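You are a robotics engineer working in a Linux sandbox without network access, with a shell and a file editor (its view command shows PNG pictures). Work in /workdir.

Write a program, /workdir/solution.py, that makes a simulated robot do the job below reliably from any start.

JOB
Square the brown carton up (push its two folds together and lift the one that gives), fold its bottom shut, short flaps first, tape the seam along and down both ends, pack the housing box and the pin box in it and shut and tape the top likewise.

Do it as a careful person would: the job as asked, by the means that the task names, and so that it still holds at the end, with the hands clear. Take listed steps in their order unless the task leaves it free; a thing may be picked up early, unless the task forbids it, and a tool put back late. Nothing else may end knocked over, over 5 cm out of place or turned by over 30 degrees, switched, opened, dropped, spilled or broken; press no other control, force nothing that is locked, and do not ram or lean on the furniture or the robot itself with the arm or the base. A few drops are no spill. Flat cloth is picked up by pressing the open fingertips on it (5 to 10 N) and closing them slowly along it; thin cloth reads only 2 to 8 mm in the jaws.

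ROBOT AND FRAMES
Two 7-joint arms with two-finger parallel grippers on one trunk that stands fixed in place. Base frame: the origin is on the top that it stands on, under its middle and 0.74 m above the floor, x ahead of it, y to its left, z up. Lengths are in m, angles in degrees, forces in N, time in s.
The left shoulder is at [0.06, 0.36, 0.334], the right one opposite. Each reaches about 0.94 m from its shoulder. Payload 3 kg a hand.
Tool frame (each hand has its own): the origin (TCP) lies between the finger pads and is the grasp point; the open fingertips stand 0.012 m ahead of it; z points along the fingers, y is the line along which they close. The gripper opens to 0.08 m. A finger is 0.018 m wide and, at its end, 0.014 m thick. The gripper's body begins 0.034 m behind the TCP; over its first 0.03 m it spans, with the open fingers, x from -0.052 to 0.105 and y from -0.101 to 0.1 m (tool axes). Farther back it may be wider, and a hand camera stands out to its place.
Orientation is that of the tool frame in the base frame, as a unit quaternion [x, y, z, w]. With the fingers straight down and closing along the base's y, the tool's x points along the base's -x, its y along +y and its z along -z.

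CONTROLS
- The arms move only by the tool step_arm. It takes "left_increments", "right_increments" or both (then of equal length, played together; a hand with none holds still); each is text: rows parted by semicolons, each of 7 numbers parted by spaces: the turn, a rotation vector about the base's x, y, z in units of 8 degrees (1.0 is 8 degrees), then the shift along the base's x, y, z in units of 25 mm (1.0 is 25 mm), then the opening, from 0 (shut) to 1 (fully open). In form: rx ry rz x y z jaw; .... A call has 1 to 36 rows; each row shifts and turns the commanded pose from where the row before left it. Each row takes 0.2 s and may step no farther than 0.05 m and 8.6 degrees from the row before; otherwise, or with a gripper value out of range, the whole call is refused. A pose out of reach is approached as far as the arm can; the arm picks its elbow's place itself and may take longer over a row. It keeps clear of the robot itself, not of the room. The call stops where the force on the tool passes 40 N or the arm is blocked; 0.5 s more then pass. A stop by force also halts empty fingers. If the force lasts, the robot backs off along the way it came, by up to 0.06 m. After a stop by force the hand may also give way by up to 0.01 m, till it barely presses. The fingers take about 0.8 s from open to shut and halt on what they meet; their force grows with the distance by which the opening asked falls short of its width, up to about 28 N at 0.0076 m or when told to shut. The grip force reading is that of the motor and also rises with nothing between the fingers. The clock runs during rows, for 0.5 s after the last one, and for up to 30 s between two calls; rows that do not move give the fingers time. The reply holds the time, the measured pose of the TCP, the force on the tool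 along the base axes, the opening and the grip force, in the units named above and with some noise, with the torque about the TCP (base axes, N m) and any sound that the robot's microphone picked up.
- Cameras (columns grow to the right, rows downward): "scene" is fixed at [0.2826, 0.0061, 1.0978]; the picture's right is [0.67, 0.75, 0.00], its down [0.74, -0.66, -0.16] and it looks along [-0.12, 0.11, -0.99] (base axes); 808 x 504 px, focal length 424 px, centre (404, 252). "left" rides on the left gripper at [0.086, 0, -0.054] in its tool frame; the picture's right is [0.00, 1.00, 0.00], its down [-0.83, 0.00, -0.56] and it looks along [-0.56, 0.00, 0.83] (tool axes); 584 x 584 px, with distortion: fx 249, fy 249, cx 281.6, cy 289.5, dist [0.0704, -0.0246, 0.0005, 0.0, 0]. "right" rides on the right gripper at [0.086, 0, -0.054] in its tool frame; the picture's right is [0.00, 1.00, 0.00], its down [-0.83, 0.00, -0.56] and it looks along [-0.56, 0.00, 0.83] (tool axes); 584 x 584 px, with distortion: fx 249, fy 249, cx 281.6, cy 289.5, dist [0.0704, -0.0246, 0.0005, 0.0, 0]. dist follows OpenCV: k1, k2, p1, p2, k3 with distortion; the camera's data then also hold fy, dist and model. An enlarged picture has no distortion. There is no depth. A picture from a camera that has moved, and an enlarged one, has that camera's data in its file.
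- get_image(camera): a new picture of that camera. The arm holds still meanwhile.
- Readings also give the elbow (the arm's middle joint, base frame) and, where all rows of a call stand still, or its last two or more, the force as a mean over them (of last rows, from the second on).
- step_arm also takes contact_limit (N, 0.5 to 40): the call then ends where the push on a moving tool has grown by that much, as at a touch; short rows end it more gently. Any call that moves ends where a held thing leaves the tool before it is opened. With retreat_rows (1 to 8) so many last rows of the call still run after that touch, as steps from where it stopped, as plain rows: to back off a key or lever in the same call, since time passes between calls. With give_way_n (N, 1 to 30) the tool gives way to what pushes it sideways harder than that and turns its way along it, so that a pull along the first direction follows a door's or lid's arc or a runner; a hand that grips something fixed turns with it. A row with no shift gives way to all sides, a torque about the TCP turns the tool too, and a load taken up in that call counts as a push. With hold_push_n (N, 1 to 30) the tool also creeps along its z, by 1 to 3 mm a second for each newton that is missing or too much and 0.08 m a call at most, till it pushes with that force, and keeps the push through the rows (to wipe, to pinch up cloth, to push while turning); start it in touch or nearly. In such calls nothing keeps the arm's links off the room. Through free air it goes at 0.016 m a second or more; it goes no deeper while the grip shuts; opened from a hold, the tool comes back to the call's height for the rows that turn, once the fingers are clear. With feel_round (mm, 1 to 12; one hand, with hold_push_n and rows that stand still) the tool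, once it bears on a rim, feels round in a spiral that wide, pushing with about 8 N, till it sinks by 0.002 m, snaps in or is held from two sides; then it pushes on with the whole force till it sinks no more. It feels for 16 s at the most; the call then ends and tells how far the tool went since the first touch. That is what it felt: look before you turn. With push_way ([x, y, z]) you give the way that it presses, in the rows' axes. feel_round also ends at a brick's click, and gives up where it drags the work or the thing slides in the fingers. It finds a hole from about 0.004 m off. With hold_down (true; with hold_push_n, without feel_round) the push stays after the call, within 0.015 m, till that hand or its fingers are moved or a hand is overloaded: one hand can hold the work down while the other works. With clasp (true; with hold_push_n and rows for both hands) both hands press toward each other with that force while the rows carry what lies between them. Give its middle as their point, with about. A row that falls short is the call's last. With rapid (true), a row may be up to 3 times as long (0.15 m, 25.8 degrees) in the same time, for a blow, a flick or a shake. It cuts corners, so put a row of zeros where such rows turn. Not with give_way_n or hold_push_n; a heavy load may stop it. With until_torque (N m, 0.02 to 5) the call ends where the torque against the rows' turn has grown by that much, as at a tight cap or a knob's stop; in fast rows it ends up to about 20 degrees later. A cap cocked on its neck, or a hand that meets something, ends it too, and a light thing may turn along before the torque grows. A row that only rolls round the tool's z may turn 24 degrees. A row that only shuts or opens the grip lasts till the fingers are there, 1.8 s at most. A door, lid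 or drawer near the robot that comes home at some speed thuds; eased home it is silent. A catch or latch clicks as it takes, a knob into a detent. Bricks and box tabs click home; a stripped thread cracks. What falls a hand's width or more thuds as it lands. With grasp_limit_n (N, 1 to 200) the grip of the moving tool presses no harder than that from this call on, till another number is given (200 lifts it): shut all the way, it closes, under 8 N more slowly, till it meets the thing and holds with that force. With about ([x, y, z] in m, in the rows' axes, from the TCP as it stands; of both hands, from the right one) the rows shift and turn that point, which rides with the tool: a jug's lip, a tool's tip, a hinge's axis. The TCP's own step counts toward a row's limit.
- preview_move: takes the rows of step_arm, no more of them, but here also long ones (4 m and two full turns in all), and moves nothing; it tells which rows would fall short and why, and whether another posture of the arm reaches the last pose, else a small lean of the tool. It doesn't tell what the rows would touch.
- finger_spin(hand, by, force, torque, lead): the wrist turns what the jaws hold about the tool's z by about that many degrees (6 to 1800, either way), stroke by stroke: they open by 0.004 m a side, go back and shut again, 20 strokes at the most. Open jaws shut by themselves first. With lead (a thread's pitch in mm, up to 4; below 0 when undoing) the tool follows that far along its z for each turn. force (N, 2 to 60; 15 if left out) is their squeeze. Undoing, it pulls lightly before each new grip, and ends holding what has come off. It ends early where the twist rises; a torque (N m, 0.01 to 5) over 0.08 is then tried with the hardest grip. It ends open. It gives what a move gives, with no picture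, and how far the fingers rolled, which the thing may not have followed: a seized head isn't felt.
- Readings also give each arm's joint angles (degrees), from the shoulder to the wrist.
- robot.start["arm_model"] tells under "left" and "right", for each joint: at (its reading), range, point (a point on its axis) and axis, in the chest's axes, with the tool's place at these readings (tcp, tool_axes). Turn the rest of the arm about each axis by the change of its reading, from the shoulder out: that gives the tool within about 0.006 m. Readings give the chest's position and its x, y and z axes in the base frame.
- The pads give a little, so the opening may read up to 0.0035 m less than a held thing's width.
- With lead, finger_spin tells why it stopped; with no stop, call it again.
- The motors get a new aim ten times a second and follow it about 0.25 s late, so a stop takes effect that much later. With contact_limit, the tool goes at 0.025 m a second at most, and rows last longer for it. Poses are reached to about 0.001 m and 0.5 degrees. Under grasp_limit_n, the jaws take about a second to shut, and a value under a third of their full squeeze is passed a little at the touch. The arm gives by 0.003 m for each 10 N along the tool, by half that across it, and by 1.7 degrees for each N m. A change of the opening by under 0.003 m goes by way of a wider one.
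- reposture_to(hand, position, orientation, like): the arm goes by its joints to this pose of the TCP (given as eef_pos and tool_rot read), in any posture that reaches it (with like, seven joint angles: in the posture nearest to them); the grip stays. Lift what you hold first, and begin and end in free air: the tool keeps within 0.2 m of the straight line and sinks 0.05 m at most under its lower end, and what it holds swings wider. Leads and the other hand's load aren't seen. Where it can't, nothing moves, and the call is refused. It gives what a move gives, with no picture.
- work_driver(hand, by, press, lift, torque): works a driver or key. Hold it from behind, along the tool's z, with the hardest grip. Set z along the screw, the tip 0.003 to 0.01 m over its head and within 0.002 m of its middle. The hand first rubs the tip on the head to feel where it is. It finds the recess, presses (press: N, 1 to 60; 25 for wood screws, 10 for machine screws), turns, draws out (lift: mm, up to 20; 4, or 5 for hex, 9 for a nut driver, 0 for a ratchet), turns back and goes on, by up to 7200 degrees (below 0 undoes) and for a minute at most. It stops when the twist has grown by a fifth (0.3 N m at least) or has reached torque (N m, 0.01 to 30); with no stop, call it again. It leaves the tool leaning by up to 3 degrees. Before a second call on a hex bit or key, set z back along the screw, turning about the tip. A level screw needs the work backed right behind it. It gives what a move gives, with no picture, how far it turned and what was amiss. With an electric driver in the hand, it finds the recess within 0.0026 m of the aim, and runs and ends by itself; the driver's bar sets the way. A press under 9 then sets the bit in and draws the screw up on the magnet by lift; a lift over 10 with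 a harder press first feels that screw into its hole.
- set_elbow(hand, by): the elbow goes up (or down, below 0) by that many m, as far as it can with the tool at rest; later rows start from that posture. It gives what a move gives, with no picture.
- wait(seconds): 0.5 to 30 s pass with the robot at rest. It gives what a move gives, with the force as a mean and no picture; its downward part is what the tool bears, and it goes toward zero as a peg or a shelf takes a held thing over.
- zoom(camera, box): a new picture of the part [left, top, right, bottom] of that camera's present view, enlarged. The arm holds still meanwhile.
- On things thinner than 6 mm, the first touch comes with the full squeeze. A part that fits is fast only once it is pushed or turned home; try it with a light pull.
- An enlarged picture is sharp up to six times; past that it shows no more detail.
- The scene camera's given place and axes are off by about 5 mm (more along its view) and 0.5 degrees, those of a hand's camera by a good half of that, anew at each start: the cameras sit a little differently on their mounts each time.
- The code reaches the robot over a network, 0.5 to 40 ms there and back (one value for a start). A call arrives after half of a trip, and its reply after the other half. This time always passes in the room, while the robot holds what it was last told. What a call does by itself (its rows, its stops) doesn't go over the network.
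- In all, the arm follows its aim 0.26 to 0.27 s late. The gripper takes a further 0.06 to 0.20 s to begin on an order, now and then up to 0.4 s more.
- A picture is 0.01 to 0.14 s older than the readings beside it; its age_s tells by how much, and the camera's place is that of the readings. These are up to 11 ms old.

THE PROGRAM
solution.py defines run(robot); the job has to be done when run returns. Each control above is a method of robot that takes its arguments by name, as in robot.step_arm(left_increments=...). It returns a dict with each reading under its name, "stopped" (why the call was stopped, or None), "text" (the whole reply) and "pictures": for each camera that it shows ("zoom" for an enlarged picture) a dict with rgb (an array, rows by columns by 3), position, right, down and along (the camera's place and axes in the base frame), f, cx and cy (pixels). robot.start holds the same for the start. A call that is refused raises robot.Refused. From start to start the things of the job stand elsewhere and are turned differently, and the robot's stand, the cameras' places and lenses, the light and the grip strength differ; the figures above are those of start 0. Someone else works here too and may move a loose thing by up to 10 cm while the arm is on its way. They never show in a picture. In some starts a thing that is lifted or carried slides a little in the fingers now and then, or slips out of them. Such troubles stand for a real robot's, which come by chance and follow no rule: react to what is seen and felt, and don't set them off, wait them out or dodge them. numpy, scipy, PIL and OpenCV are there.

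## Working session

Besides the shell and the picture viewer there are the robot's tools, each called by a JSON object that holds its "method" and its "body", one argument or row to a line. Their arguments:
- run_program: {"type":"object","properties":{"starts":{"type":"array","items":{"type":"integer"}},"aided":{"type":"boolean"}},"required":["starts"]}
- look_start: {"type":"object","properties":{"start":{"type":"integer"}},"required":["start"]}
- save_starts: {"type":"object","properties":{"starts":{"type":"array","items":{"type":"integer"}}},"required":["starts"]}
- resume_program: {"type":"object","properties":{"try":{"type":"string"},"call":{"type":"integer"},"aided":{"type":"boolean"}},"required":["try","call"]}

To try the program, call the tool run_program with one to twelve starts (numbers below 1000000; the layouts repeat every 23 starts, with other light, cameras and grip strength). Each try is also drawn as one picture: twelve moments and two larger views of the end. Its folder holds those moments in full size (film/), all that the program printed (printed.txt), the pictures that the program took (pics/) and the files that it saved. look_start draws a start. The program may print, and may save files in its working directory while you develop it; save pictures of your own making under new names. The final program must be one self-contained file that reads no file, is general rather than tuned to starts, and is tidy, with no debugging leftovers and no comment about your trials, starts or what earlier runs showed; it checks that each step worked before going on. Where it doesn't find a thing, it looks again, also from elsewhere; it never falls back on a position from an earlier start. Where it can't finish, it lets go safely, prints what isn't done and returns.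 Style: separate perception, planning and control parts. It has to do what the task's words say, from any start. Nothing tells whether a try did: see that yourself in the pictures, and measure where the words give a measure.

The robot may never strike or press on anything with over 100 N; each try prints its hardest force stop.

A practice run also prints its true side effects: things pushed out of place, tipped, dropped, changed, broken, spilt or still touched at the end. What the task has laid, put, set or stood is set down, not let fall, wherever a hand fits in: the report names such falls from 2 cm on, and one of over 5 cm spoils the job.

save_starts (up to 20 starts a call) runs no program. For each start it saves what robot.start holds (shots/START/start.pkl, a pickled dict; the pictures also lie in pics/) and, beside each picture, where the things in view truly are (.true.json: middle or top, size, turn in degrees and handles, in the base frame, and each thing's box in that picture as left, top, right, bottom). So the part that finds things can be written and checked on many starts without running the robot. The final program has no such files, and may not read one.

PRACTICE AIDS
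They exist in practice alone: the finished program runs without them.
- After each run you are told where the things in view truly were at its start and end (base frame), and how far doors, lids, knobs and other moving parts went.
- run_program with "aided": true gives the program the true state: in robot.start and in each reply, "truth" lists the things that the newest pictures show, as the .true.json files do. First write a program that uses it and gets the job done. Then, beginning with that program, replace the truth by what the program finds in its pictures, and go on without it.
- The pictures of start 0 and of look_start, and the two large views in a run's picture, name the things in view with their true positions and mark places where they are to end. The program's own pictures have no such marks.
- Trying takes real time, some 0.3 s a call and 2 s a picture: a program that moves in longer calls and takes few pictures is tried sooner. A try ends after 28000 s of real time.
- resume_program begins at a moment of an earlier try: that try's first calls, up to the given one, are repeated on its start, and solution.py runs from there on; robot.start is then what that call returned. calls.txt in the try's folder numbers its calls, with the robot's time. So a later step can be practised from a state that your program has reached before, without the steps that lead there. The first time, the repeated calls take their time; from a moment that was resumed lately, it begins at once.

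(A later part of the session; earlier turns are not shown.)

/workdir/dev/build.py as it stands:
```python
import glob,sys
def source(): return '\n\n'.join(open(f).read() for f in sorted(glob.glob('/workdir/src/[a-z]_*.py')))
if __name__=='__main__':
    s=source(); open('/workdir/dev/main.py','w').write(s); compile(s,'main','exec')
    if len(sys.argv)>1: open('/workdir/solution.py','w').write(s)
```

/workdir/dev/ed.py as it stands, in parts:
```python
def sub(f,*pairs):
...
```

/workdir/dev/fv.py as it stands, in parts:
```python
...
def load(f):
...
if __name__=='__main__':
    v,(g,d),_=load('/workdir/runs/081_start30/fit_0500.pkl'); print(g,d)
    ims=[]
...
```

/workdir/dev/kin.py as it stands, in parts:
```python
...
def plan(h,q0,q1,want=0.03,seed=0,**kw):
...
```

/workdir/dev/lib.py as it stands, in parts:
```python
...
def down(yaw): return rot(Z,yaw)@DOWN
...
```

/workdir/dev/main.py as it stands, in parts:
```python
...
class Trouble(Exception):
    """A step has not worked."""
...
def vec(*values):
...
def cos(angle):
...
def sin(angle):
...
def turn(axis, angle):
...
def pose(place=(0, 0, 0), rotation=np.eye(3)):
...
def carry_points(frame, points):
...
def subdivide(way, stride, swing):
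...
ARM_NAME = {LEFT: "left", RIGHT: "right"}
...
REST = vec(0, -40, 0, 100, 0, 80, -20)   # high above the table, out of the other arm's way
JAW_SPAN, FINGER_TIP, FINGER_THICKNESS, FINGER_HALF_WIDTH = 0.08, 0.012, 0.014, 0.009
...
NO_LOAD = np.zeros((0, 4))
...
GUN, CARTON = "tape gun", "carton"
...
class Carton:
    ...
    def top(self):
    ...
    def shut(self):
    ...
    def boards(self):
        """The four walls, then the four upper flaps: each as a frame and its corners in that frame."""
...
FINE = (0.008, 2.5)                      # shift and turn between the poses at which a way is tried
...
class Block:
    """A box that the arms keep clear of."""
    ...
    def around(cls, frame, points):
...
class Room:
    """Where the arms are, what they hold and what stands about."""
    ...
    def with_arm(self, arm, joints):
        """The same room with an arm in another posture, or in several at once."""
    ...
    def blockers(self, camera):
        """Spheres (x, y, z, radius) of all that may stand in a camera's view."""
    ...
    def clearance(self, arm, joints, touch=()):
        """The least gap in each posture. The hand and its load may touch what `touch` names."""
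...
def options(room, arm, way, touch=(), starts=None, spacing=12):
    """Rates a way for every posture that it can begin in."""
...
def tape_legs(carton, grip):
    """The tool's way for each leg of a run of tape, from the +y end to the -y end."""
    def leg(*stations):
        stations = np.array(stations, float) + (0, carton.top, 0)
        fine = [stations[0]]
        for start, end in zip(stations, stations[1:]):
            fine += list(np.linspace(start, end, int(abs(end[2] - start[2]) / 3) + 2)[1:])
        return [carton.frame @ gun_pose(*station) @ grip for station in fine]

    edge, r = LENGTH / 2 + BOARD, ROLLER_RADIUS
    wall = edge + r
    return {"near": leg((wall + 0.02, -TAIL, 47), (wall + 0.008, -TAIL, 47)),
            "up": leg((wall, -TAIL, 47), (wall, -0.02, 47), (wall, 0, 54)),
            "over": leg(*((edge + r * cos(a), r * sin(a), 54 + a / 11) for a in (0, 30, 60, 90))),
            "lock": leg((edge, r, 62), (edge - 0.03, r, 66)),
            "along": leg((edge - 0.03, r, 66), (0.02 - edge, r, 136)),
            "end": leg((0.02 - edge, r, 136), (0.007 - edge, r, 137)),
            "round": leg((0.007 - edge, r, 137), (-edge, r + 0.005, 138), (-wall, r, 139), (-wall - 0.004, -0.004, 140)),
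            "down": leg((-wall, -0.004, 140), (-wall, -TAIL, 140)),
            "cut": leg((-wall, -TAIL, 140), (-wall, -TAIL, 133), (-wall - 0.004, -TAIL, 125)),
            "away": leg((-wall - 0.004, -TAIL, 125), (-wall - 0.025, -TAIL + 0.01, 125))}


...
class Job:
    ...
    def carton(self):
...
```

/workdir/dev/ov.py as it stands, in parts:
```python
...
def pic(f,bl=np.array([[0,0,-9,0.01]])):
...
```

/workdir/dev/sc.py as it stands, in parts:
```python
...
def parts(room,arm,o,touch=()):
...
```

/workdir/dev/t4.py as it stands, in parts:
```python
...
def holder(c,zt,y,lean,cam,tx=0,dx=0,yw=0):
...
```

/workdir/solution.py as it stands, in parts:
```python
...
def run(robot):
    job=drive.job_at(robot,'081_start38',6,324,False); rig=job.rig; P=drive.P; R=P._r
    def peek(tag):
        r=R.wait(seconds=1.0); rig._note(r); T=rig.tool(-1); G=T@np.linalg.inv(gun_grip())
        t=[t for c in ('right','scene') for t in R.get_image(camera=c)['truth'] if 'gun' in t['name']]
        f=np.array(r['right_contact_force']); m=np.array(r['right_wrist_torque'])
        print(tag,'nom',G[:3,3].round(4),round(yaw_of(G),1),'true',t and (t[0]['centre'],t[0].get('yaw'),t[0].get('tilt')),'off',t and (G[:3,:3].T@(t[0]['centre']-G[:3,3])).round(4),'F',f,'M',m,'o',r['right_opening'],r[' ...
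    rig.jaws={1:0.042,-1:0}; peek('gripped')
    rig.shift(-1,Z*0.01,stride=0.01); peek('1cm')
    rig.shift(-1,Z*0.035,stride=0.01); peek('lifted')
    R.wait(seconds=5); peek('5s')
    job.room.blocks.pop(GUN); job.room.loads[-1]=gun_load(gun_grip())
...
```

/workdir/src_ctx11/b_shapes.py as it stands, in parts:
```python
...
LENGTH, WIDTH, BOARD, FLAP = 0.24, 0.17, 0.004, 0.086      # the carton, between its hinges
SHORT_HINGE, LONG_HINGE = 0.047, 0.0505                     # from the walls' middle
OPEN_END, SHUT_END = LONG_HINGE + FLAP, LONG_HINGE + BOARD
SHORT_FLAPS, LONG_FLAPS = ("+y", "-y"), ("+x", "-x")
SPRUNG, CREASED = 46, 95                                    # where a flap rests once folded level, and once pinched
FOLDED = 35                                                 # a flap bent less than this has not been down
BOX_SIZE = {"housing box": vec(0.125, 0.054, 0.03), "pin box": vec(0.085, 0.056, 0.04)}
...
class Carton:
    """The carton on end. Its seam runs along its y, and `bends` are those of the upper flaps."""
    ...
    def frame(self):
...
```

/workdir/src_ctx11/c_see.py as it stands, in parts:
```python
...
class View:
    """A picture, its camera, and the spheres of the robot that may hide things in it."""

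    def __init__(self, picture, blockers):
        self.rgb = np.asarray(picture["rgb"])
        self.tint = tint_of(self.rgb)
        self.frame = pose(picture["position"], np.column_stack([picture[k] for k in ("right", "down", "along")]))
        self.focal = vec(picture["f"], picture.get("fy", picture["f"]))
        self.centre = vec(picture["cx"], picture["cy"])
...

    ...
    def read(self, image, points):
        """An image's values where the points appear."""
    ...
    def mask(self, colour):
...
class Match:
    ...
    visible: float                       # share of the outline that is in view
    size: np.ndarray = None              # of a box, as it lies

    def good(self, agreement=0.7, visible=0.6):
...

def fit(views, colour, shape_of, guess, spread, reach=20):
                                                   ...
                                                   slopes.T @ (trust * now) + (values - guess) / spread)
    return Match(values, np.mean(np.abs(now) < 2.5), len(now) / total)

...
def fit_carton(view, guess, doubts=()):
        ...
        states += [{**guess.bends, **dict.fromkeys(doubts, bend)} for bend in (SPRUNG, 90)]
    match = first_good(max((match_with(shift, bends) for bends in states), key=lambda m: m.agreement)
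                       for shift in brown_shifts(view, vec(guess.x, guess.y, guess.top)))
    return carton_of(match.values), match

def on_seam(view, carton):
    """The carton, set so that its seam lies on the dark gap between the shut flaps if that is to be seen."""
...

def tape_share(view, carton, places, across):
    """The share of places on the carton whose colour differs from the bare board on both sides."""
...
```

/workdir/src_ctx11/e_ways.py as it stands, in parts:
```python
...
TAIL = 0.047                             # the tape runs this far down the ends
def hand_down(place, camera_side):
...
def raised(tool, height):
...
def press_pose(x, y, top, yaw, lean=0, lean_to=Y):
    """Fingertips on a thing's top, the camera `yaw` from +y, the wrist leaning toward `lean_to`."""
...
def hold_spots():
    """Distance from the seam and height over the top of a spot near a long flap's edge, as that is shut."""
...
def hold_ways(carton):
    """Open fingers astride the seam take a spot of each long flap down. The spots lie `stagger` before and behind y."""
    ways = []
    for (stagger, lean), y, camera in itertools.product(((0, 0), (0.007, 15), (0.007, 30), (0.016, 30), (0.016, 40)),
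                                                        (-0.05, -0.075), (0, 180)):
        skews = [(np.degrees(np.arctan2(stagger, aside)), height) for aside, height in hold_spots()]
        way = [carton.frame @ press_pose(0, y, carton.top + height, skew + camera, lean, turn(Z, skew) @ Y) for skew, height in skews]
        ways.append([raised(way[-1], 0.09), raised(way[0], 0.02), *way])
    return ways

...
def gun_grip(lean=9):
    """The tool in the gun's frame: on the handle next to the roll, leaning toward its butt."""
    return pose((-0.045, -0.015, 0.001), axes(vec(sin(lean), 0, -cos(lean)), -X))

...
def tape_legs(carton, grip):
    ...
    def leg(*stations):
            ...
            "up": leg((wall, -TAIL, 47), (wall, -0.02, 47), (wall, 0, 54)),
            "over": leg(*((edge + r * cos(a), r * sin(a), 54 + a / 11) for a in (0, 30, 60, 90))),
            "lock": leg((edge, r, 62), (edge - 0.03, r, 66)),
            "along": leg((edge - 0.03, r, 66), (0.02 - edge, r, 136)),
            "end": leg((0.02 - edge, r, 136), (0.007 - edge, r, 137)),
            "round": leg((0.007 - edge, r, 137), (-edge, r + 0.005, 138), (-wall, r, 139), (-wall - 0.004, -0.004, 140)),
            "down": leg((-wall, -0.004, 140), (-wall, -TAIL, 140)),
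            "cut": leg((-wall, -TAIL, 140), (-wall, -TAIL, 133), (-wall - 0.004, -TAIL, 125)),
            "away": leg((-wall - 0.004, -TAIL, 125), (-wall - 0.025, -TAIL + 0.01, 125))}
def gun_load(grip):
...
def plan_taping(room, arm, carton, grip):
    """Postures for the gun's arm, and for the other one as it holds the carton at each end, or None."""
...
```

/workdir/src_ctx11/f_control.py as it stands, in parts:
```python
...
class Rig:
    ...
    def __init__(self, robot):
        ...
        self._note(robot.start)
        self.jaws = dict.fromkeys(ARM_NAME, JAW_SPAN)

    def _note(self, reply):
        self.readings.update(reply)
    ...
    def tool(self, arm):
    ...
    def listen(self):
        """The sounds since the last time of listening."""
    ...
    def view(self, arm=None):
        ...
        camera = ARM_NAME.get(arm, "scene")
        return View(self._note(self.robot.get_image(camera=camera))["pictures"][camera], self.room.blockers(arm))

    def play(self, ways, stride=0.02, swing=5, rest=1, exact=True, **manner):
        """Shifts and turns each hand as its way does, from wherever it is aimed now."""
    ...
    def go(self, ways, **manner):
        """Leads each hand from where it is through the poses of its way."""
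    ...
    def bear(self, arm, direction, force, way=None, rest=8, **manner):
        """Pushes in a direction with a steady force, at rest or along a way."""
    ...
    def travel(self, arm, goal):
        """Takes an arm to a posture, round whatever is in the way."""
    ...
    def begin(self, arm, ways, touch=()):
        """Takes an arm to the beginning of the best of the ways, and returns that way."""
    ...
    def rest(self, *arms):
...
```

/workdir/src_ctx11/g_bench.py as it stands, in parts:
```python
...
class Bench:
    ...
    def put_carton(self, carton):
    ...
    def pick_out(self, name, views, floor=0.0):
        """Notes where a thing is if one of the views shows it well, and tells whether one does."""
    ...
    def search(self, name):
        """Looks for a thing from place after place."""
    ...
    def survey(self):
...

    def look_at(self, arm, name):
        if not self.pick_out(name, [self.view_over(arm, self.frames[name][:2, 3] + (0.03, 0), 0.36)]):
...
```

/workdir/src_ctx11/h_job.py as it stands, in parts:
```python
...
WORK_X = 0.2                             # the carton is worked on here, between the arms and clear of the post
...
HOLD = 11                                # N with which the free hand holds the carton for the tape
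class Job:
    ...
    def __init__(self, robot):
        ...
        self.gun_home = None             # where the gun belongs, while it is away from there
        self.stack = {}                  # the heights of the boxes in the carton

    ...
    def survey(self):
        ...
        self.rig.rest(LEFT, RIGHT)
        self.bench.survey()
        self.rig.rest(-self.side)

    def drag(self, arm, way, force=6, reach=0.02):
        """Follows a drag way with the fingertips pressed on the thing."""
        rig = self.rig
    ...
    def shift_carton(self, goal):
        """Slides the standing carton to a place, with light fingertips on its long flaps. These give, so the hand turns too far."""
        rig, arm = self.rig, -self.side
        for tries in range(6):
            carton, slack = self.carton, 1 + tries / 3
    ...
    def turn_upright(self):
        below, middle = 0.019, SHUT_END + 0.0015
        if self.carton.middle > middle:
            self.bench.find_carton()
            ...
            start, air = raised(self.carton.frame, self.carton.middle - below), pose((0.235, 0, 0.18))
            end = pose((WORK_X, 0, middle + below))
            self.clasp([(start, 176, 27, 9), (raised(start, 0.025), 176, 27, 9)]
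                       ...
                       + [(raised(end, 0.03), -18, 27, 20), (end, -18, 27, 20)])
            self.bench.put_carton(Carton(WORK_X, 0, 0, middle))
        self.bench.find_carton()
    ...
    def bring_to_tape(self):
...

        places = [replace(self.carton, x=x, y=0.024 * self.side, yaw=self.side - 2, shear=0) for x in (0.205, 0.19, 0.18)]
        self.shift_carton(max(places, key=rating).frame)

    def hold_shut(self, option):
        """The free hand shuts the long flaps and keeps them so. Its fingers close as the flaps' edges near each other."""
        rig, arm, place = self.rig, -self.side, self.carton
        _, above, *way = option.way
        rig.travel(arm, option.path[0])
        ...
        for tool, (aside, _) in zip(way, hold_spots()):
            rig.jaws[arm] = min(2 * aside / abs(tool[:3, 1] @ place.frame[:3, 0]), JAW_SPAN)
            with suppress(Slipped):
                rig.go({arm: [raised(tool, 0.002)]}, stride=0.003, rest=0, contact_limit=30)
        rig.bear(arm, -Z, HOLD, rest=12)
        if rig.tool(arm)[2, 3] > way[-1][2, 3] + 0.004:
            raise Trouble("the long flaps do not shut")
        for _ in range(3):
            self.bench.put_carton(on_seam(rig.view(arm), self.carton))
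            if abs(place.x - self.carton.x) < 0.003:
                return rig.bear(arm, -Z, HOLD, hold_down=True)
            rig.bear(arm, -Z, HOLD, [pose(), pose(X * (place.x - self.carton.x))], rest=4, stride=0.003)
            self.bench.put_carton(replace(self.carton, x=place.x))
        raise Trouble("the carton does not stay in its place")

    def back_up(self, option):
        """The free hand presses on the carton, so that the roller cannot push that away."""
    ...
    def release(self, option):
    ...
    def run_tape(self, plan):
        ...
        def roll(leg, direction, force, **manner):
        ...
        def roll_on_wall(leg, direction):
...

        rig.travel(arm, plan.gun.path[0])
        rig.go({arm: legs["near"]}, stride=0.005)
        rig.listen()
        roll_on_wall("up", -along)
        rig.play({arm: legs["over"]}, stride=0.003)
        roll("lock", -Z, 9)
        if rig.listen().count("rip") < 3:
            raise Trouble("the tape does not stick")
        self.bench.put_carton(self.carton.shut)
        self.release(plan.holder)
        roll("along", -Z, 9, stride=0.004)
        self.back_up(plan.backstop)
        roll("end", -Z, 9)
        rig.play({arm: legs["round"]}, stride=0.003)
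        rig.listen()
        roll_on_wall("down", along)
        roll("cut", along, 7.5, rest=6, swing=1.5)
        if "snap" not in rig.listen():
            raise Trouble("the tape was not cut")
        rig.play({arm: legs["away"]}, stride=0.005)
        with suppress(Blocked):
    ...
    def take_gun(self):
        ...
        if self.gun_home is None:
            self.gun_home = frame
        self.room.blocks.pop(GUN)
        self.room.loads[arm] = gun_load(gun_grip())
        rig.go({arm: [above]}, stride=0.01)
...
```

View /workdir/view/a.png

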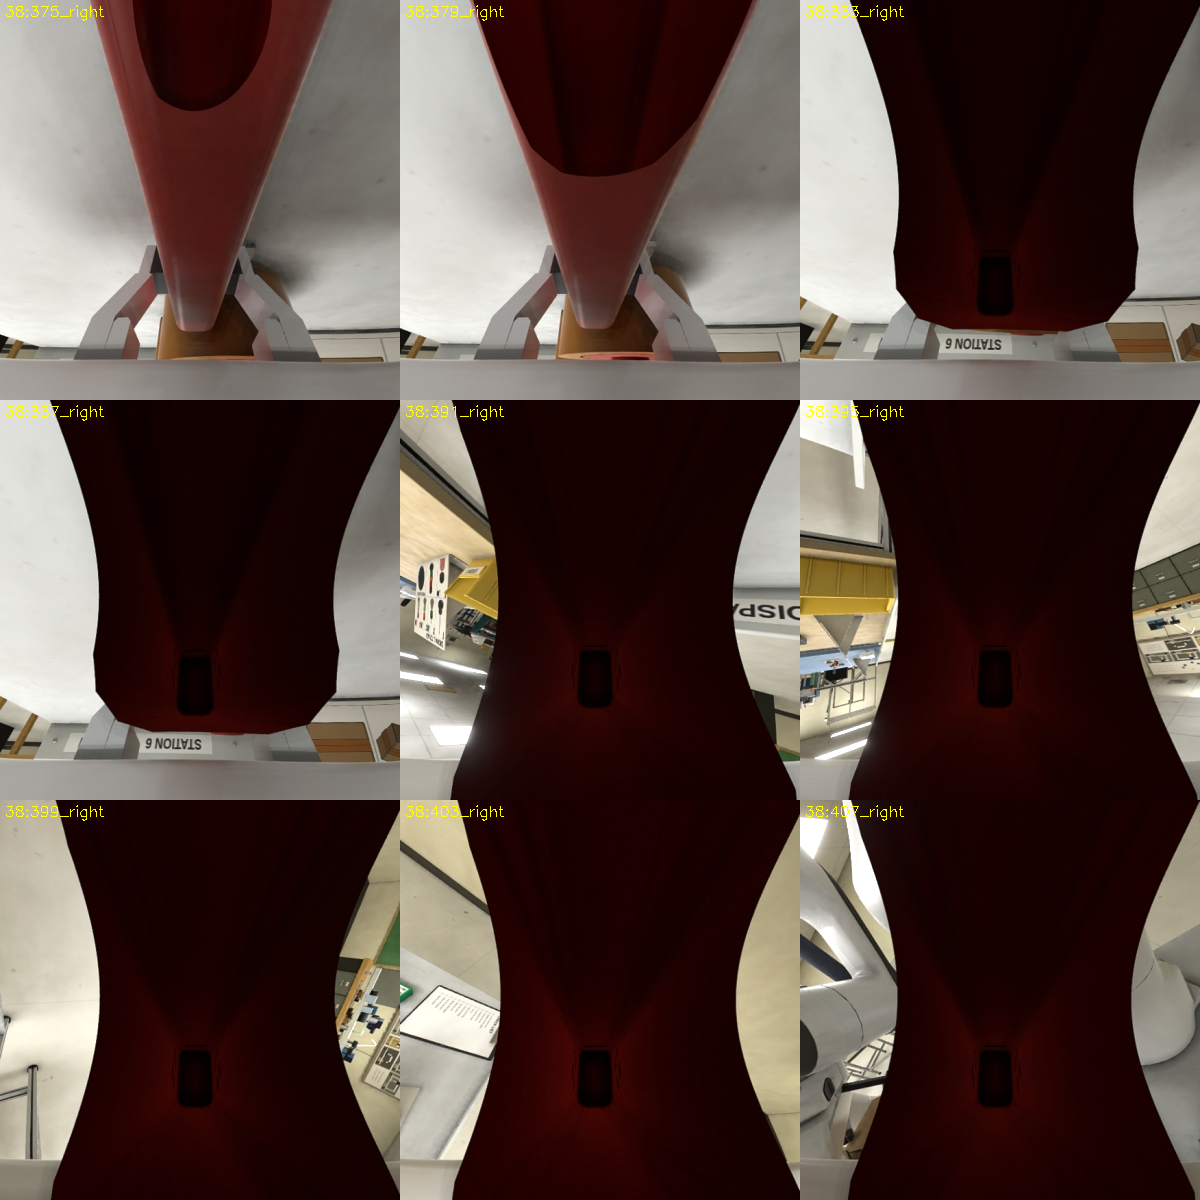

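```bash
cd /workdir/dev; cat ed.py; cat > e1.py <<'E'
from ed import sub
sub('e_ways.py','pose((-0.045, -0.015, 0.001)','pose((-0.034, -0.015, 0.001)',
'''    """Open fingers astride the seam take a spot of each long flap down. The spots lie `stagger` before and behind y."""
    ways = []
    for (stagger, lean), y, camera in itertools.product(((0, 0), (0.007, 15), (0.007, 30), (0.016, 30), (0.016, 40)),
                                                        (-0.05, -0.075), (0, 180)):
''','''    """Open fingers astride the seam take a spot of each long flap down. The spots lie `stagger` before and behind y.

    With its camera underneath (0), the hand can't lean as far as with the camera on top.
    """
    ways = []
    hands = [(0, 0, 0), (0, 0, 180), (0.007, 15, 0), (0.007, 15, 180), (0.007, 25, 0), (0.016, 25, 0), (0.016, 30, 180)]
    for (stagger, lean, camera), y in itertools.product(hands, (-0.05, -0.075)):
''',
'''            "over": leg(*((edge + r * cos(a), r * sin(a), 54 + a / 11) for a in (0, 30, 60, 90))),
            "lock": leg((edge, r, 62), (edge - 0.03, r, 66)),
''','''            "over": leg((wall, 0, 54), (wall, r, 57), (edge + 0.004, r + 0.006, 60), (edge - 0.003, r + 0.006, 62)),
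            "lock": leg((edge - 0.003, r, 62), (edge - 0.03, r, 66)),
''')
E
python3 e1.py; python3 build.py; cat > t.py <<'E'
from sc import *
import pickle,main,itertools,sys
from multiprocessing import Pool
def hw(carton,stagger,lean,y,camera):
    skews = [(np.degrees(np.arctan2(stagger, aside)), height) for aside, height in hold_spots()]
    way = [carton.frame @ press_pose(0, y, carton.top + height, skew + camera, lean, turn(Z, skew) @ Y) for skew, height in skews]
    return [raised(way[-1], 0.09), raised(way[0], 0.02), *way]
def f(a):
    tr,st,x=a
    k,n,job=pickle.load(open(f'/workdir/runs/{tr}/state_{st}.pkl','rb'))
    c=replace(job.carton,x=x,y=0.024*job.side,yaw=job.side-2,shear=0,middle=job.carton.middle if st==6 else 0.0525)
    p=plan_taping(job.room,job.side,c,gun_grip())
    if not p: return a,None
    T=np.linalg.inv(c.frame)@p.holder.way[-1]
    return a,f'g{p.gun.score:.2f} h{p.holder.score:.2f} b{p.backstop.score:.2f} y{T[1,3]:.3f} xz{T[2,0]:.2f} '+parts(replace(job.room,loads={job.side:gun_load(gun_grip()),-job.side:NO_LOAD},joints={1:REST,-1:REST}),job.side,p.gun,(CARTON,))
with Pool(2) as P:
  for r in P.imap(f,[(tr,st,x) for tr,st in (('081_start38',6),('081_start27',11),('081_start30',6),('077_start6',11)) for x in (0.18,0.19,0.205)]): print(*r)
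E
time python3 t.py; nproc
```

```text
def sub(f,*pairs):
    p='/workdir/'+f; s=open(p).read()
    for a,b in zip(pairs[::2],pairs[1::2]):
        assert s.count(a)>=1,('missing',a)
        s=s.replace(a,b)
    open(p,'w').write(s)
('081_start38', 6, 0.18) g0.62 h0.69 b1.00 y-0.070 xz-0.64 jm:16.500 dex:0.084 self:0.019
('081_start38', 6, 0.19) g0.57 h0.70 b1.00 y-0.070 xz-0.64 jm:14.000 dex:0.080 self:0.017
('081_start38', 6, 0.205) g0.81 h0.29 b1.00 y-0.070 xz-0.64 jm:13.000 dex:0.073 self:0.029
('081_start27', 11, 0.18) g0.67 h0.48 b0.66 y-0.071 xz0.50 jm:15.831 dex:0.077 base:0.020 self:0.023 pin box:0.020
('081_start27', 11, 0.19) g0.67 h0.43 b0.69 y-0.071 xz0.50 jm:17.620 dex:0.072 base:0.028 self:0.021 pin box:0.020
('081_start27', 11, 0.205) g0.67 h0.26 b0.76 y-0.046 xz-0.50 jm:18.500 dex:0.065 self:0.030 pin box:0.020
('081_start30', 6, 0.18) g0.55 h1.00 b0.57 y-0.050 xz0.00 jm:8.732 dex:0.106 other:0.030
('081_start30', 6, 0.19) g0.73 h1.00 b0.01 y-0.050 xz0.00 jm:11.660 dex:0.105
('081_start30', 6, 0.205) g0.55 h1.00 b0.23 y-0.050 xz0.00 jm:8.837 dex:0.100
('077_start6', 11, 0.18) g0.44 h1.00 b0.63 y-0.047 xz-0.26 jm:11.718 dex:0.102 base:0.023 self:0.018 other:0.030 pin box:0.020
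('077_start6', 11, 0.19) g0.67 h1.00 b0.68 y-0.047 xz-0.26 jm:15.418 dex:0.101 base:0.033 pin box:0.020
('077_start6', 11, 0.205) g0.67 h1.00 b0.74 y-0.047 xz-0.26 jm:13.743 dex:0.096 pin box:0.020
2Traceback (most recent call last):
  File "/workdir/dev/e1.py", line 2, in <module>
    sub('e_ways.py','pose((-0.045, -0.015, 0.001)','pose((-0.034, -0.015, 0.001)',
    ~~~^^^^^^^^^^^^^^^^^^^^^^^^^^^^^^^^^^^^^^^^^^^^^^^^^^^^^^^^^^^^^^^^^^^^^^^^^^^
    '''    """Open fingers astride the seam take a spot of each long flap down. The spots lie `stagger` before and behind y."""
    ^^^^^^^^^^^^^^^^^^^^^^^^^^^^^^^^^^^^^^^^^^^^^^^^^^^^^^^^^^^^^^^^^^^^^^^^^^^^^^^^^^^^^^^^^^^^^^^^^^^^^^^^^^^^^^^^^^^^^^^^^^^
    ...<14 lines>...
                "lock": leg((edge - 0.003, r, 62), (edge - 0.03, r, 66)),
                ^^^^^^^^^^^^^^^^^^^^^^^^^^^^^^^^^^^^^^^^^^^^^^^^^^^^^^^^^
    ''')
    ^^^^
  File "/workdir/dev/ed.py", line 2, in sub
    p='/workdir/'+f; s=open(p).read()
                       ~~~~^^^
FileNotFoundError: [Errno 2] No such file or directory: '/workdir/e_ways.py'

real	0m18.153s
user	0m32.326s
sys	0m1.797s
```

```bash
cd /workdir/dev; cp t.py tp.py; sed -i "s/sub('e_ways.py'/sub('src\/e_ways.py'/" e1.py; python3 e1.py; python3 build.py; python3 tp.py; sed -i 's/(-wall - 0.004, -0.004, 140)),/(-wall - 0.004, -0.004, 143)),/; s/leg((-wall, -0.004, 140), (-wall, -TAIL, 140))/leg((-wall, -0.004, 143), (-wall, -TAIL, 143))/; s/leg((-wall, -TAIL, 140), (-wall, -TAIL, 133)/leg((-wall, -TAIL, 143), (-wall, -TAIL, 133)/' main.py; echo 143; python3 tp.py
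```

```text
('081_start38', 6, 0.18) g0.44 h0.29 b1.00 y-0.047 xz-0.42 jm:16.921 dex:0.088 self:0.013
('081_start38', 6, 0.19) g0.64 h0.11 b1.00 y-0.047 xz-0.42 jm:16.000 dex:0.084 self:0.019
('081_start38', 6, 0.205) g0.94 h-0.31 b1.00 y-0.047 xz-0.42 jm:15.000 dex:0.078 self:0.031
('081_start27', 11, 0.18) g0.59 h0.48 b0.66 y-0.071 xz0.50 jm:16.010 dex:0.081 base:0.021 self:0.018 pin box:0.020
('081_start27', 11, 0.19) g0.48 h0.29 b0.69 y-0.071 xz0.50 jm:17.827 dex:0.076 base:0.029 self:0.014 pin box:0.020
('081_start27', 11, 0.205) g0.67 h-0.12 b0.76 y-0.046 xz0.50 jm:20.457 dex:0.070 self:0.034 pin box:0.020
('081_start30', 6, 0.18) g0.64 h1.00 b0.62 y-0.050 xz0.00 jm:10.208 dex:0.110 other:0.030
('081_start30', 6, 0.19) g0.56 h1.00 b0.67 y-0.050 xz0.00 jm:8.890 dex:0.107
('081_start30', 6, 0.205) g0.54 h1.00 b0.58 y-0.050 xz0.00 jm:8.596 dex:0.103
('077_start6', 11, 0.18) g0.50 h1.00 b0.75 y-0.047 xz-0.26 jm:12.746 dex:0.105 base:0.022 self:0.016 other:0.030 pin box:0.020
('077_start6', 11, 0.19) g0.67 h1.00 b0.68 y-0.047 xz-0.26 jm:18.108 dex:0.105 base:0.032 pin box:0.020
('077_start6', 11, 0.205) g0.67 h1.00 b0.66 y-0.047 xz-0.26 jm:16.400 dex:0.100 pin box:0.020
143
('081_start38', 6, 0.18) g0.44 h0.29 b1.00 y-0.047 xz-0.42 jm:16.576 dex:0.088 self:0.013
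('081_start38', 6, 0.19) g0.38 h0.38 b1.00 y-0.047 xz-0.42 jm:14.500 dex:0.084 self:0.011
('081_start38', 6, 0.205) g0.75 h-0.07 b1.00 y-0.047 xz-0.42 jm:13.500 dex:0.078 self:0.022
('081_start27', 11, 0.18) g0.54 h0.48 b0.66 y-0.071 xz0.50 jm:15.846 dex:0.081 base:0.018 self:0.018 pin box:0.020
('081_start27', 11, 0.19) g0.48 h0.29 b0.69 y-0.071 xz0.50 jm:17.649 dex:0.076 base:0.027 self:0.014 pin box:0.020
('081_start27', 11, 0.205) g0.66 h0.01 b0.76 y-0.047 xz-0.42 jm:19.000 dex:0.070 self:0.023 pin box:0.020
('081_start30', 6, 0.18) g0.32 h1.00 b0.31 y-0.050 xz0.00 jm:5.054 dex:0.104 self:0.028 other:0.030
('081_start30', 6, 0.19) g0.35 h1.00 b0.43 y-0.050 xz0.00 jm:5.554 dex:0.102
('081_start30', 6, 0.205) g0.33 h1.00 b0.34 y-0.050 xz0.00 jm:5.222 dex:0.098
('077_start6', 11, 0.18) g0.44 h1.00 b0.45 y-0.047 xz-0.26 jm:9.457 dex:0.101 base:0.022 self:0.016 other:0.030 pin box:0.020
('077_start6', 11, 0.19) g0.66 h1.00 b0.79 y-0.047 xz-0.26 jm:11.363 dex:0.099 base:0.032 pin box:0.020
('077_start6', 11, 0.205) g0.66 h1.00 b0.66 y-0.047 xz-0.26 jm:11.023 dex:0.095 pin box:0.020
```

```bash
cd /workdir/dev; python3 build.py; cat > t.py <<'E'
from sc import *
import pickle,main,itertools,sys
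from multiprocessing import Pool
def hw(carton,stagger,lean,y,camera):
    skews = [(np.degrees(np.arctan2(stagger, aside)), height) for aside, height in hold_spots()]
    way = [carton.frame @ press_pose(0, y, carton.top + height, skew + camera, lean, turn(Z, skew) @ Y) for skew, height in skews]
    return [raised(way[-1], 0.09), raised(way[0], 0.02), *way]
def f(a):
    tr,st,x,cy=a
    k,n,job=pickle.load(open(f'/workdir/runs/{tr}/state_{st}.pkl','rb')); arm=job.side
    c=replace(job.carton,x=x,y=cy,yaw=job.side-2,shear=0,middle=job.carton.middle if st==6 else 0.0525); grip=gun_grip()
    legs = tape_legs(c, grip)
    room = Room({**job.room.joints, -arm: REST}, {arm: gun_load(grip), -arm: NO_LOAD},{**job.room.blocks, CARTON: [Block.around(*board) for board in c.shut.boards()]})
    way = sum(legs.values(), []); counts = np.cumsum([len(subdivide(leg, *FINE)) - 1 for leg in legs.values()]); locked=counts[3]
    guns = [gun for gun in options(room, arm, way, (CARTON,), spacing=4) if gun.score > 0][:8]
    res=[]
    for s,(l,cam),y in itertools.product((-0.007,0,0.007,0.016,0.03),((0,0),(0,180),(15,0),(15,180),(25,0),(27,0),(30,180),(40,180)),(-0.025,-0.05,-0.075)):
        hs=[o for o in options(room,-arm,hw(c,s,l,y,cam),(CARTON,)) if o.score>0]; b=(-9,)
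        for g in guns:
            r=room.with_arm(arm,g.path[:locked+3][::-6])
            for h in hs:
                if min(h.score,g.score)<b[0]: continue
                sc_=r.clearance(-arm,h.path[[0,-1]],(CARTON,)).min()/0.03
                b=max(b,(min(sc_,h.score,g.score),g.score,h.score,sc_))
        res.append((b,(s,l,cam,y)))
    return a,'\n'.join('   '+str(np.round(b,2))+str(k) for b,k in sorted(res,reverse=True)[:6])
with Pool(2) as P:
  for r in P.imap(f,[(tr,st,x,cy) for tr,st in (('081_start38',6),('081_start27',11)) for x,cy in ((0.18,-0.024),(0.19,-0.024),(0.185,-0.045),(0.185,0.0))]): print(*r,sep='\n')
E
time python3 t.py
```

```text
('081_start38', 6, 0.18, -0.024)
   [0.52 0.7  0.52 0.58](0.016, 27, 0, -0.025)
   [0.51 0.7  0.61 0.51](0.007, 27, 0, -0.025)
   [0.5  0.7  0.56 0.5 ](0.03, 27, 0, -0.025)
   [0.44 0.44 0.63 0.54](0.007, 25, 0, -0.025)
   [0.44 0.44 0.63 0.66](0.03, 25, 0, -0.025)
   [0.44 0.44 0.6  0.75](0.016, 25, 0, -0.025)
('081_start38', 6, 0.19, -0.024)
   [0.59 0.64 0.59 0.62](0.03, 27, 0, -0.025)
   [0.57 0.64 0.57 0.61](0.016, 27, 0, -0.025)
   [0.56 0.64 0.62 0.56](0.016, 25, 0, -0.025)
   [0.54 0.64 0.75 0.54](0.007, 25, 0, -0.025)
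   [0.52 0.64 0.67 0.52](0.03, 25, 0, -0.025)
   [0.51 0.64 0.89 0.51](0.007, 27, 0, -0.025)
('081_start38', 6, 0.185, -0.045)
   [0.68 0.68 0.73 0.68](0.016, 27, 0, -0.025)
   [0.66 0.68 0.86 0.66](0.03, 25, 0, -0.025)
   [0.62 0.68 0.79 0.62](0.03, 27, 0, -0.025)
   [0.58 0.68 0.8  0.58](0.016, 25, 0, -0.025)
   [0.54 0.68 0.67 0.54](0.007, 25, 0, -0.025)
   [0.51 0.68 0.57 0.51](0.007, 27, 0, -0.025)
('081_start38', 6, 0.185, 0.0)
   [0.04 0.66 0.69 0.04](0.03, 27, 0, -0.025)
   [0.04 0.66 0.35 0.04](0.016, 27, 0, -0.025)
   [0.04 0.66 0.6  0.04](0.007, 27, 0, -0.025)
   [-0.01  0.66  0.43 -0.01](0.03, 25, 0, -0.025)
   [-0.02  0.66  0.43 -0.02](0.016, 25, 0, -0.025)
   [-0.03  0.66  0.42 -0.03](0.007, 25, 0, -0.025)
('081_start27', 11, 0.18, -0.024)
   [0.49 0.59 0.79 0.49](0.03, 30, 180, -0.075)
   [0.48 0.59 0.48 0.48](0.016, 30, 180, -0.075)
   [0.47 0.59 0.47 0.51](0.016, 30, 180, -0.05)
   [0.47 0.59 1.09 0.47](0.03, 30, 180, -0.05)
   [0.46 0.59 0.46 0.56](0.016, 25, 0, -0.025)
   [0.45 0.67 0.45 0.47](0.03, 30, 180, -0.025)
('081_start27', 11, 0.19, -0.024)
   [0.48 0.48 0.52 0.5 ](0.007, 25, 0, -0.025)
   [0.42 0.48 0.68 0.42](0.03, 27, 0, -0.075)
   [0.42 0.48 0.44 0.42](0.007, 30, 180, -0.05)
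   [0.41 0.67 0.41 0.69](0.016, 27, 0, -0.025)
   [0.41 0.67 0.41 0.51](0.016, 25, 0, -0.025)
   [0.36 0.48 0.36 0.38](0.007, 27, 0, -0.05)
('081_start27', 11, 0.185, -0.045)
   [0.67 0.67 0.76 0.76](0.03, 30, 180, -0.05)
   [0.67 0.67 0.75 0.73](0.03, 30, 180, -0.075)
   [0.67 0.67 0.7  0.7 ](0.03, 40, 180, -0.075)
   [0.57 0.67 0.57 0.63](0.016, 30, 180, -0.075)
   [0.56 0.67 0.67 0.56](0.03, 30, 180, -0.025)
   [0.55 0.67 0.55 0.55](0.03, 25, 0, -0.05)
('081_start27', 11, 0.185, 0.0)
   [0.45 0.45 0.68 0.5 ](0.007, 27, 0, -0.025)
   [0.36 0.45 0.7  0.36](0.007, 25, 0, -0.025)
   [0.33 0.45 0.33 0.36](0.016, 25, 0, -0.025)
   [0.2  0.67 0.2  0.21](0.016, 27, 0, -0.025)
   [0.19 0.45 0.19 0.19](0.03, 25, 0, -0.025)
   [0.18 0.45 0.18 0.18](0.03, 27, 0, -0.025)
real	1m20.186s
user	2m28.703s
sys	0m0.476s
```

```bash
cd /workdir/dev; cat > e1.py <<'E'
from ed import sub
sub('src/e_ways.py','itertools.product(hands, (-0.05, -0.075))','itertools.product(hands, (-0.025, -0.05, -0.075))',
'''(-wall, r, 139), (-wall - 0.004, -0.004, 140)),
            "down": leg((-wall, -0.004, 140), (-wall, -TAIL, 140)),
            "cut": leg((-wall, -TAIL, 140), (-wall, -TAIL, 133)''','''(-wall, r, 140), (-wall - 0.004, -0.004, 141)),
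            "down": leg((-wall, -0.004, 141), (-wall, -TAIL, 141)),
            "cut": leg((-wall, -TAIL, 141), (-wall, -TAIL, 133)''')
sub('src/b_shapes.py','''OPEN_END, SHUT_END = LONG_HINGE + FLAP, LONG_HINGE + BOARD
''','''OPEN_END, SHUT_END = LONG_HINGE + FLAP, LONG_HINGE + BOARD
UPRIGHT_MIDDLE = SHUT_END - 0.002                           # the shut bottom gives a little
''')
sub('src/c_see.py','''    size: np.ndarray = None              # of a box, as it lies
''','''    stray: float = 1.0                   # share of the visible outline that lies far from that edge
    size: np.ndarray = None              # of a box, as it lies
''','len(now) / total)','len(now) / total, np.mean(np.abs(now) > 8))',
'key=lambda m: m.agreement)\n','key=lambda m: m.agreement - 2 * m.stray)\n',
'''    def __init__(self, picture, blockers):''','''    def __init__(self, picture, blockers, correction=np.eye(4)):''',
'''        self.frame = pose(picture["position"], np.column_stack([picture[k] for k in ("right", "down", "along")]))
''','''        self.frame = pose(picture["position"], np.column_stack([picture[k] for k in ("right", "down", "along")])) @ correction
''')
s=open('/workdir/src/c_see.py').read(); a=s.index('def on_seam'); b=s.index('def tape_share')
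s=s[:a]+'''def camera_correction(view, seen, true):
    """The shift and tilt of a camera, in its own frame, which share the move of a place from `seen` to `true`."""
    seen, true = carry_points(np.linalg.inv(view.frame), [seen, true])
    half = (true - seen) / 2
    return pose(half, turn(np.cross(seen, half) / (seen @ seen), np.degrees(1)))


def handle_width(view):
    """The share of a hand's picture that the held gun's handle fills, half way up. It tells how the gun is tipped."""
    rows = len(view.rgb)
    return view.mask("red")[rows // 5:rows // 2].mean()


'''+s[b:]
open('/workdir/src/c_see.py','w').write(s)
sub('src/f_control.py','''        self.jaws = dict.fromkeys(ARM_NAME, JAW_SPAN)
''','''        self.jaws = dict.fromkeys(ARM_NAME, JAW_SPAN)
        self.corrections = {}            # of the hands' cameras
''','''        return View(self._note(self.robot.get_image(camera=camera))["pictures"][camera], self.room.blockers(arm))
''','''        picture = self._note(self.robot.get_image(camera=camera))["pictures"][camera]
        return View(picture, self.room.blockers(arm), self.corrections.get(arm, pose()))
''')
sub('src/g_bench.py','''    def look_at(self, arm, name):''','''    def true_camera(self, arm):
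        """Looks at a box with the hand turned one way and the opposite way. The box lies half way between."""
        name = min(BOX_SIZE, key=lambda name: np.linalg.norm(self.frames[name][:2, 3] - (0.25, 0)))
        self.rig.rest(-arm)
        for _ in range(3):
            place, seen = vec(*self.frames[name][:2, 3], 0.3), []
            ways = [[hand_down(place, turn(Z, yaw + by) @ X) for by in (0, 90, 180)] for yaw in range(0, 360, 45)]
            for part in np.array_split(self.rig.begin(arm, ways), [1]):
                self.rig.go({arm: part}, swing=8, rest=3)
                view = self.rig.view(arm)
                if not self.pick_out(name, [view]):
                    self.search(name)
                    break
                seen.append(self.frames[name][:3, 3])
            if len(seen) == 2 and np.linalg.norm(seen[1] - seen[0]) < 0.035:
                self.rig.corrections[arm] = camera_correction(view, seen[1], np.mean(seen, 0))
                return
        raise Trouble(f"the {name} is not seen twice in one place")

    def look_at(self, arm, name):''')
sub('src/h_job.py','''        self.bench.survey()
        self.rig.rest(-self.side)
''','''        self.bench.survey()
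        for arm in (-self.side, self.side):
            if arm not in self.rig.corrections:
                self.bench.true_camera(arm)
''',
'''        below, middle = 0.019, SHUT_END + 0.0015
        if self.carton.middle > middle:''','''        below = 0.019
        if self.carton.middle > UPRIGHT_MIDDLE:''',
'end = pose((WORK_X, 0, middle + below))','end = pose((WORK_X, 0, SHUT_END + 0.0015 + below))',
'Carton(WORK_X, 0, 0, middle))','Carton(WORK_X, 0, 0, UPRIGHT_MIDDLE))',
'''        places = [replace(self.carton, x=x, y=0.024 * self.side, yaw=self.side - 2, shear=0) for x in (0.205, 0.19, 0.18)]
''','''        places = [replace(self.carton, x=x, y=y * self.side, yaw=self.side - 2, shear=0) for x in (0.2, 0.186) for y in (0.024, 0.04)]
''',
'''        rig, arm, place = self.rig, -self.side, self.carton
''','''        rig, arm = self.rig, -self.side
''','@ place.frame[:3, 0]','@ self.carton.frame[:3, 0]',
'''        rig.bear(arm, -Z, HOLD, rest=12)
        if rig.tool(arm)[2, 3] > way[-1][2, 3] + 0.004:
            raise Trouble("the long flaps do not shut")
        for _ in range(3):
            self.bench.put_carton(on_seam(rig.view(arm), self.carton))
            if abs(place.x - self.carton.x) < 0.003:
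                return rig.bear(arm, -Z, HOLD, hold_down=True)
            rig.bear(arm, -Z, HOLD, [pose(), pose(X * (place.x - self.carton.x))], rest=4, stride=0.003)
            self.bench.put_carton(replace(self.carton, x=place.x))
        raise Trouble("the carton does not stay in its place")
''','''        rig.bear(arm, -Z, HOLD, rest=16, hold_down=True)
        if not -0.008 < rig.tool(arm)[2, 3] - way[-1][2, 3] < 0.003:
            raise Trouble("the long flaps do not shut")
''',
'''        self.stack = {} ''','''        self.handle = None               # how the handle looked in the hand, as the gun lay
        self.tape_runs = False           # whether tape joins the gun to the carton
        self.stack = {} ''',
'''        rig.travel(arm, plan.gun.path[0])
        rig.go({arm: legs["near"]}, stride=0.005)
        rig.listen()
        roll_on_wall("up", -along)
        rig.play({arm: legs["over"]}, stride=0.003)
        roll("lock", -Z, 9)
        if rig.listen().count("rip") < 3:
            raise Trouble("the tape does not stick")
        self.bench.put_carton(self.carton.shut)
        self.release(plan.holder)
        roll("along", -Z, 9, stride=0.004)
        self.back_up(plan.backstop)
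        roll("end", -Z, 9)
        rig.play({arm: legs["round"]}, stride=0.003)
        rig.listen()
        roll_on_wall("down", along)
        roll("cut", along, 7.5, rest=6, swing=1.5)
        if "snap" not in rig.listen():
            raise Trouble("the tape was not cut")
''','''        def expect_rips(count):
            sounds = rig.listen()
            if sounds:
                self.tape_runs = sounds.rfind("rip") > sounds.rfind("snap")
            if sounds.count("rip") < count or "snap" in sounds:
                raise Trouble("the tape does not come off the roll as it should")

        rig.travel(arm, plan.gun.path[0])
        rig.go({arm: legs["near"]}, stride=0.005)
        if abs(handle_width(rig.view(arm)) / self.handle - 1) > 0.15:
            raise Trouble("the tape gun has tipped in the fingers")
        rig.listen()
        roll_on_wall("up", -along)
        expect_rips(2)
        rig.play({arm: legs["over"]}, stride=0.003)
        roll("lock", -Z, 9)
        expect_rips(1)
        self.bench.put_carton(self.carton.shut)
        self.release(plan.holder)
        roll("along", -Z, 9, stride=0.004)
        expect_rips(6)
        self.back_up(plan.backstop)
        roll("end", -Z, 9)
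        rig.play({arm: legs["round"]}, stride=0.003)
        roll_on_wall("down", along)
        roll("cut", along, 7.5, rest=6, swing=1.5)
        if "snap" not in rig.listen():
            raise Trouble("the tape was not cut")
        self.tape_runs = False
''',
'''            self.gun_home = frame
''','''            self.gun_home = frame
        self.handle = handle_width(rig.view(arm))
''')
E
python3 e1.py; python3 build.py; cat > t.py <<'E'
from ov import *
import glob
for f in sorted(glob.glob('../runs/084_start38/pics/*right.png')): print(f,round(handle_width(pic(f)),3))
E
python3 t.py; cat dry.py; cat d2.sh
```

```text
../runs/084_start38/pics/375_right.png 0.374
../runs/084_start38/pics/379_right.png 0.435
../runs/084_start38/pics/383_right.png 0.627
../runs/084_start38/pics/387_right.png 0.628
../runs/084_start38/pics/391_right.png 0.628
../runs/084_start38/pics/395_right.png 0.627
../runs/084_start38/pics/399_right.png 0.631
../runs/084_start38/pics/403_right.png 0.631
../runs/084_start38/pics/407_right.png 0.627
"""kinematic dry run"""
import main,pickle,sys,traceback,inspect
from sc import *
LOG=[]; PATHS=[]
def caller():
    return '/'.join(f.function for f in inspect.stack(0)[2:9][::-1] if f.filename.endswith('main.py') and f.function not in('attempt','go','shift','begin','approach','view_from'))
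class Bot:
    Refused=KeyError
    def __init__(s,k): s.start=pickle.load(open(f'/workdir/shots/{k}/start.pkl','rb'))
class FRig(Rig):
    def tool(s,arm): return tool_pose(arm,s.room.joints[arm])
    def force(s,arm):
        c=caller()
        if 'square_up' in c: return vec(0,arm*22,0)
        return vec(0,0,4)
    def opening(s,arm):
        c=caller(); return 0.053 if 'box' in c else 0.022 if 'gun' in c else 0.013
    def view(s,arm=None): return None
    def _swing(s,arm,goal,most): s.room.joints[arm]=np.array(goal,float); return True
    def feel(s,arm,by,**k): s.shift(arm,np.array(by)*0.55); return True
    def bear(s,arm,d,f,way=None,**k):
        pass
        if way: s.play({arm:way})
    def play(s,ways,**k):
        for arm,way in ways.items():
            T=[s.tool(arm)]
            for a,b in zip(way,way[1:]):
                sh,sp=difference(a,b); T.append(pose(T[-1][:3,3]+sh,turn(sp,1)@T[-1][:3,:3]))
            if len(T)<2: continue
            P,e=follow(arm,s.room.joints[arm][None],subdivide(T,*FINE)); P=P[0]
            g=s.room.clearance(arm,P,('table',*s.room.blocks)).min() if len(ways)==1 else 1
            if e[0]>0.005 or joint_margin(P).min()<2 or g<0: LOG.append(f'!{caller()} err{e[0]:.3f} jm{joint_margin(P).min():.0f} gap{g:.3f}')
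            s.room.joints[arm]=P[-1]; PATHS.append(P)
        return False
def truth(k):
    T=layout(k); side=1 if T['housing box']['centre'][1]<0 else -1
    F={n:fr(T[n]) for n in BOX_SIZE}
    import json,os
    G=json.load(open('/workdir/dev/layouts.json'))[str(k)]
    F[GUN]=flat_pose(*G['gun']); F[CARTON]=flat_pose(*G['flat'])
    return side,F,G.get('leaf')
def leafblock(x,y,yaw): return [Block.around(flat_pose(x,y,yaw+90)@pose((-0.0965,0,0),turn(Y,28)),cuboid((-0.008,-0.25,0),(0.05,0.25,0.3)))]
def dry(k,upto=99,first=0):
    side,F,lf=truth(k); main.Rig=FRig; job=Job(Bot(k)); b=job.bench
    def survey():
        for arm in ARM_NAME: b.overviews(arm)
        for n,f in F.items(): b.put(n,f)
        if lf: job.room.blocks['leaflet']=leafblock(*lf)
        b.side=side
    b.survey=survey; once=[1]
    def pick_out(name,*a):
        if name==CARTON and abs(b.frames[name][1,3])<0.05 and once: once.pop(); b.put(name,b.frames[name]@flat_pose(0.01,-0.01*side,yaw_of(F[CARTON])+3))
        return True
    b.pick_out=pick_out
    main.fit_tube=lambda v,f,s,o:Match(vec(*f[:2,3],yaw_of(f),o),1,1)
    main.fit_carton=lambda v,g,d:(g,Match(0,1,1))
    main.seam_taped=main.end_taped=lambda *a:True; job.rig.listen=lambda:'rip rip rip snap'; main.on_seam=lambda v,c:c
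    main.find_box=lambda v,c,size,floor:(lambda f:Match(vec(*f[:2,3],yaw_of(f)),1,1))(b.frames['housing box' if c=='blue' else 'pin box'])
    def pt(*a):
        p=PT(*a)
        if 'bring' not in caller() and 'rating' not in caller(): LOG.append('plan %.2f'%(p.score if p else -9)+f' x{a[2].x:.3f} g{p.gun.score:.2f} h{p.holder.score:.2f} b{p.backstop.score:.2f} '+(' | '.join(parts(replace(a[0],loads={a[1]:gun_load(a[3]),-a[1]:NO_LOAD}),m,o,(CARTON,)) for m,o in((a[1],p.gun),(-a[1],p.holder),(-a[1],p.backstop))) if p.score<0.45 else ''))
        return p
    main.plan_taping=pt
    main.print=lambda *a,**k:LOG.append('plan %.2f'%a[1]) if str(a[0])=='plan' else None
    def ranked(room,arm,found):
        r=RK(room,arm,found)
        if not r or r[0].score<0.3:
            o=r[0] if r else max(found,key=lambda o:o.score,default=None)
            LOG.append(f'{caller()} {o.score:.2f} '+parts(room,arm,o,('table',CARTON)) if o else caller()+' none')
        return r
    main.ranked=ranked; LOG.clear(); t=time.time()
    for i,(name,step) in enumerate(job.steps()[:upto]):
        n=len(LOG)
        try: step()
        except Trouble as e: LOG.append(f'FAIL {i} {name}: {e}'); break
    print(f'== {k} side {side} {time.time()-t:.0f}s',*dict.fromkeys(LOG),sep='\n   ',flush=True)
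    return job
RK=main.ranked; PT=main.plan_taping
if __name__=='__main__':
    for k in sys.argv[1].split(','): dry(int(k),int(sys.argv[2]) if len(sys.argv)>2 else 99)
    pickle.dump(np.vstack(PATHS),open(f'/tmp/paths_{sys.argv[1]}.pkl','wb'))
cd /workdir; python3 dev/build.py; cd dev; export OMP_NUM_THREADS=1 OPENBLAS_NUM_THREADS=1
(python3 dry.py $1 $3 > /tmp/a.txt 2>&1 & python3 dry.py $2 $3 > /tmp/b.txt 2>&1; wait); cat /tmp/a.txt /tmp/b.txt
```

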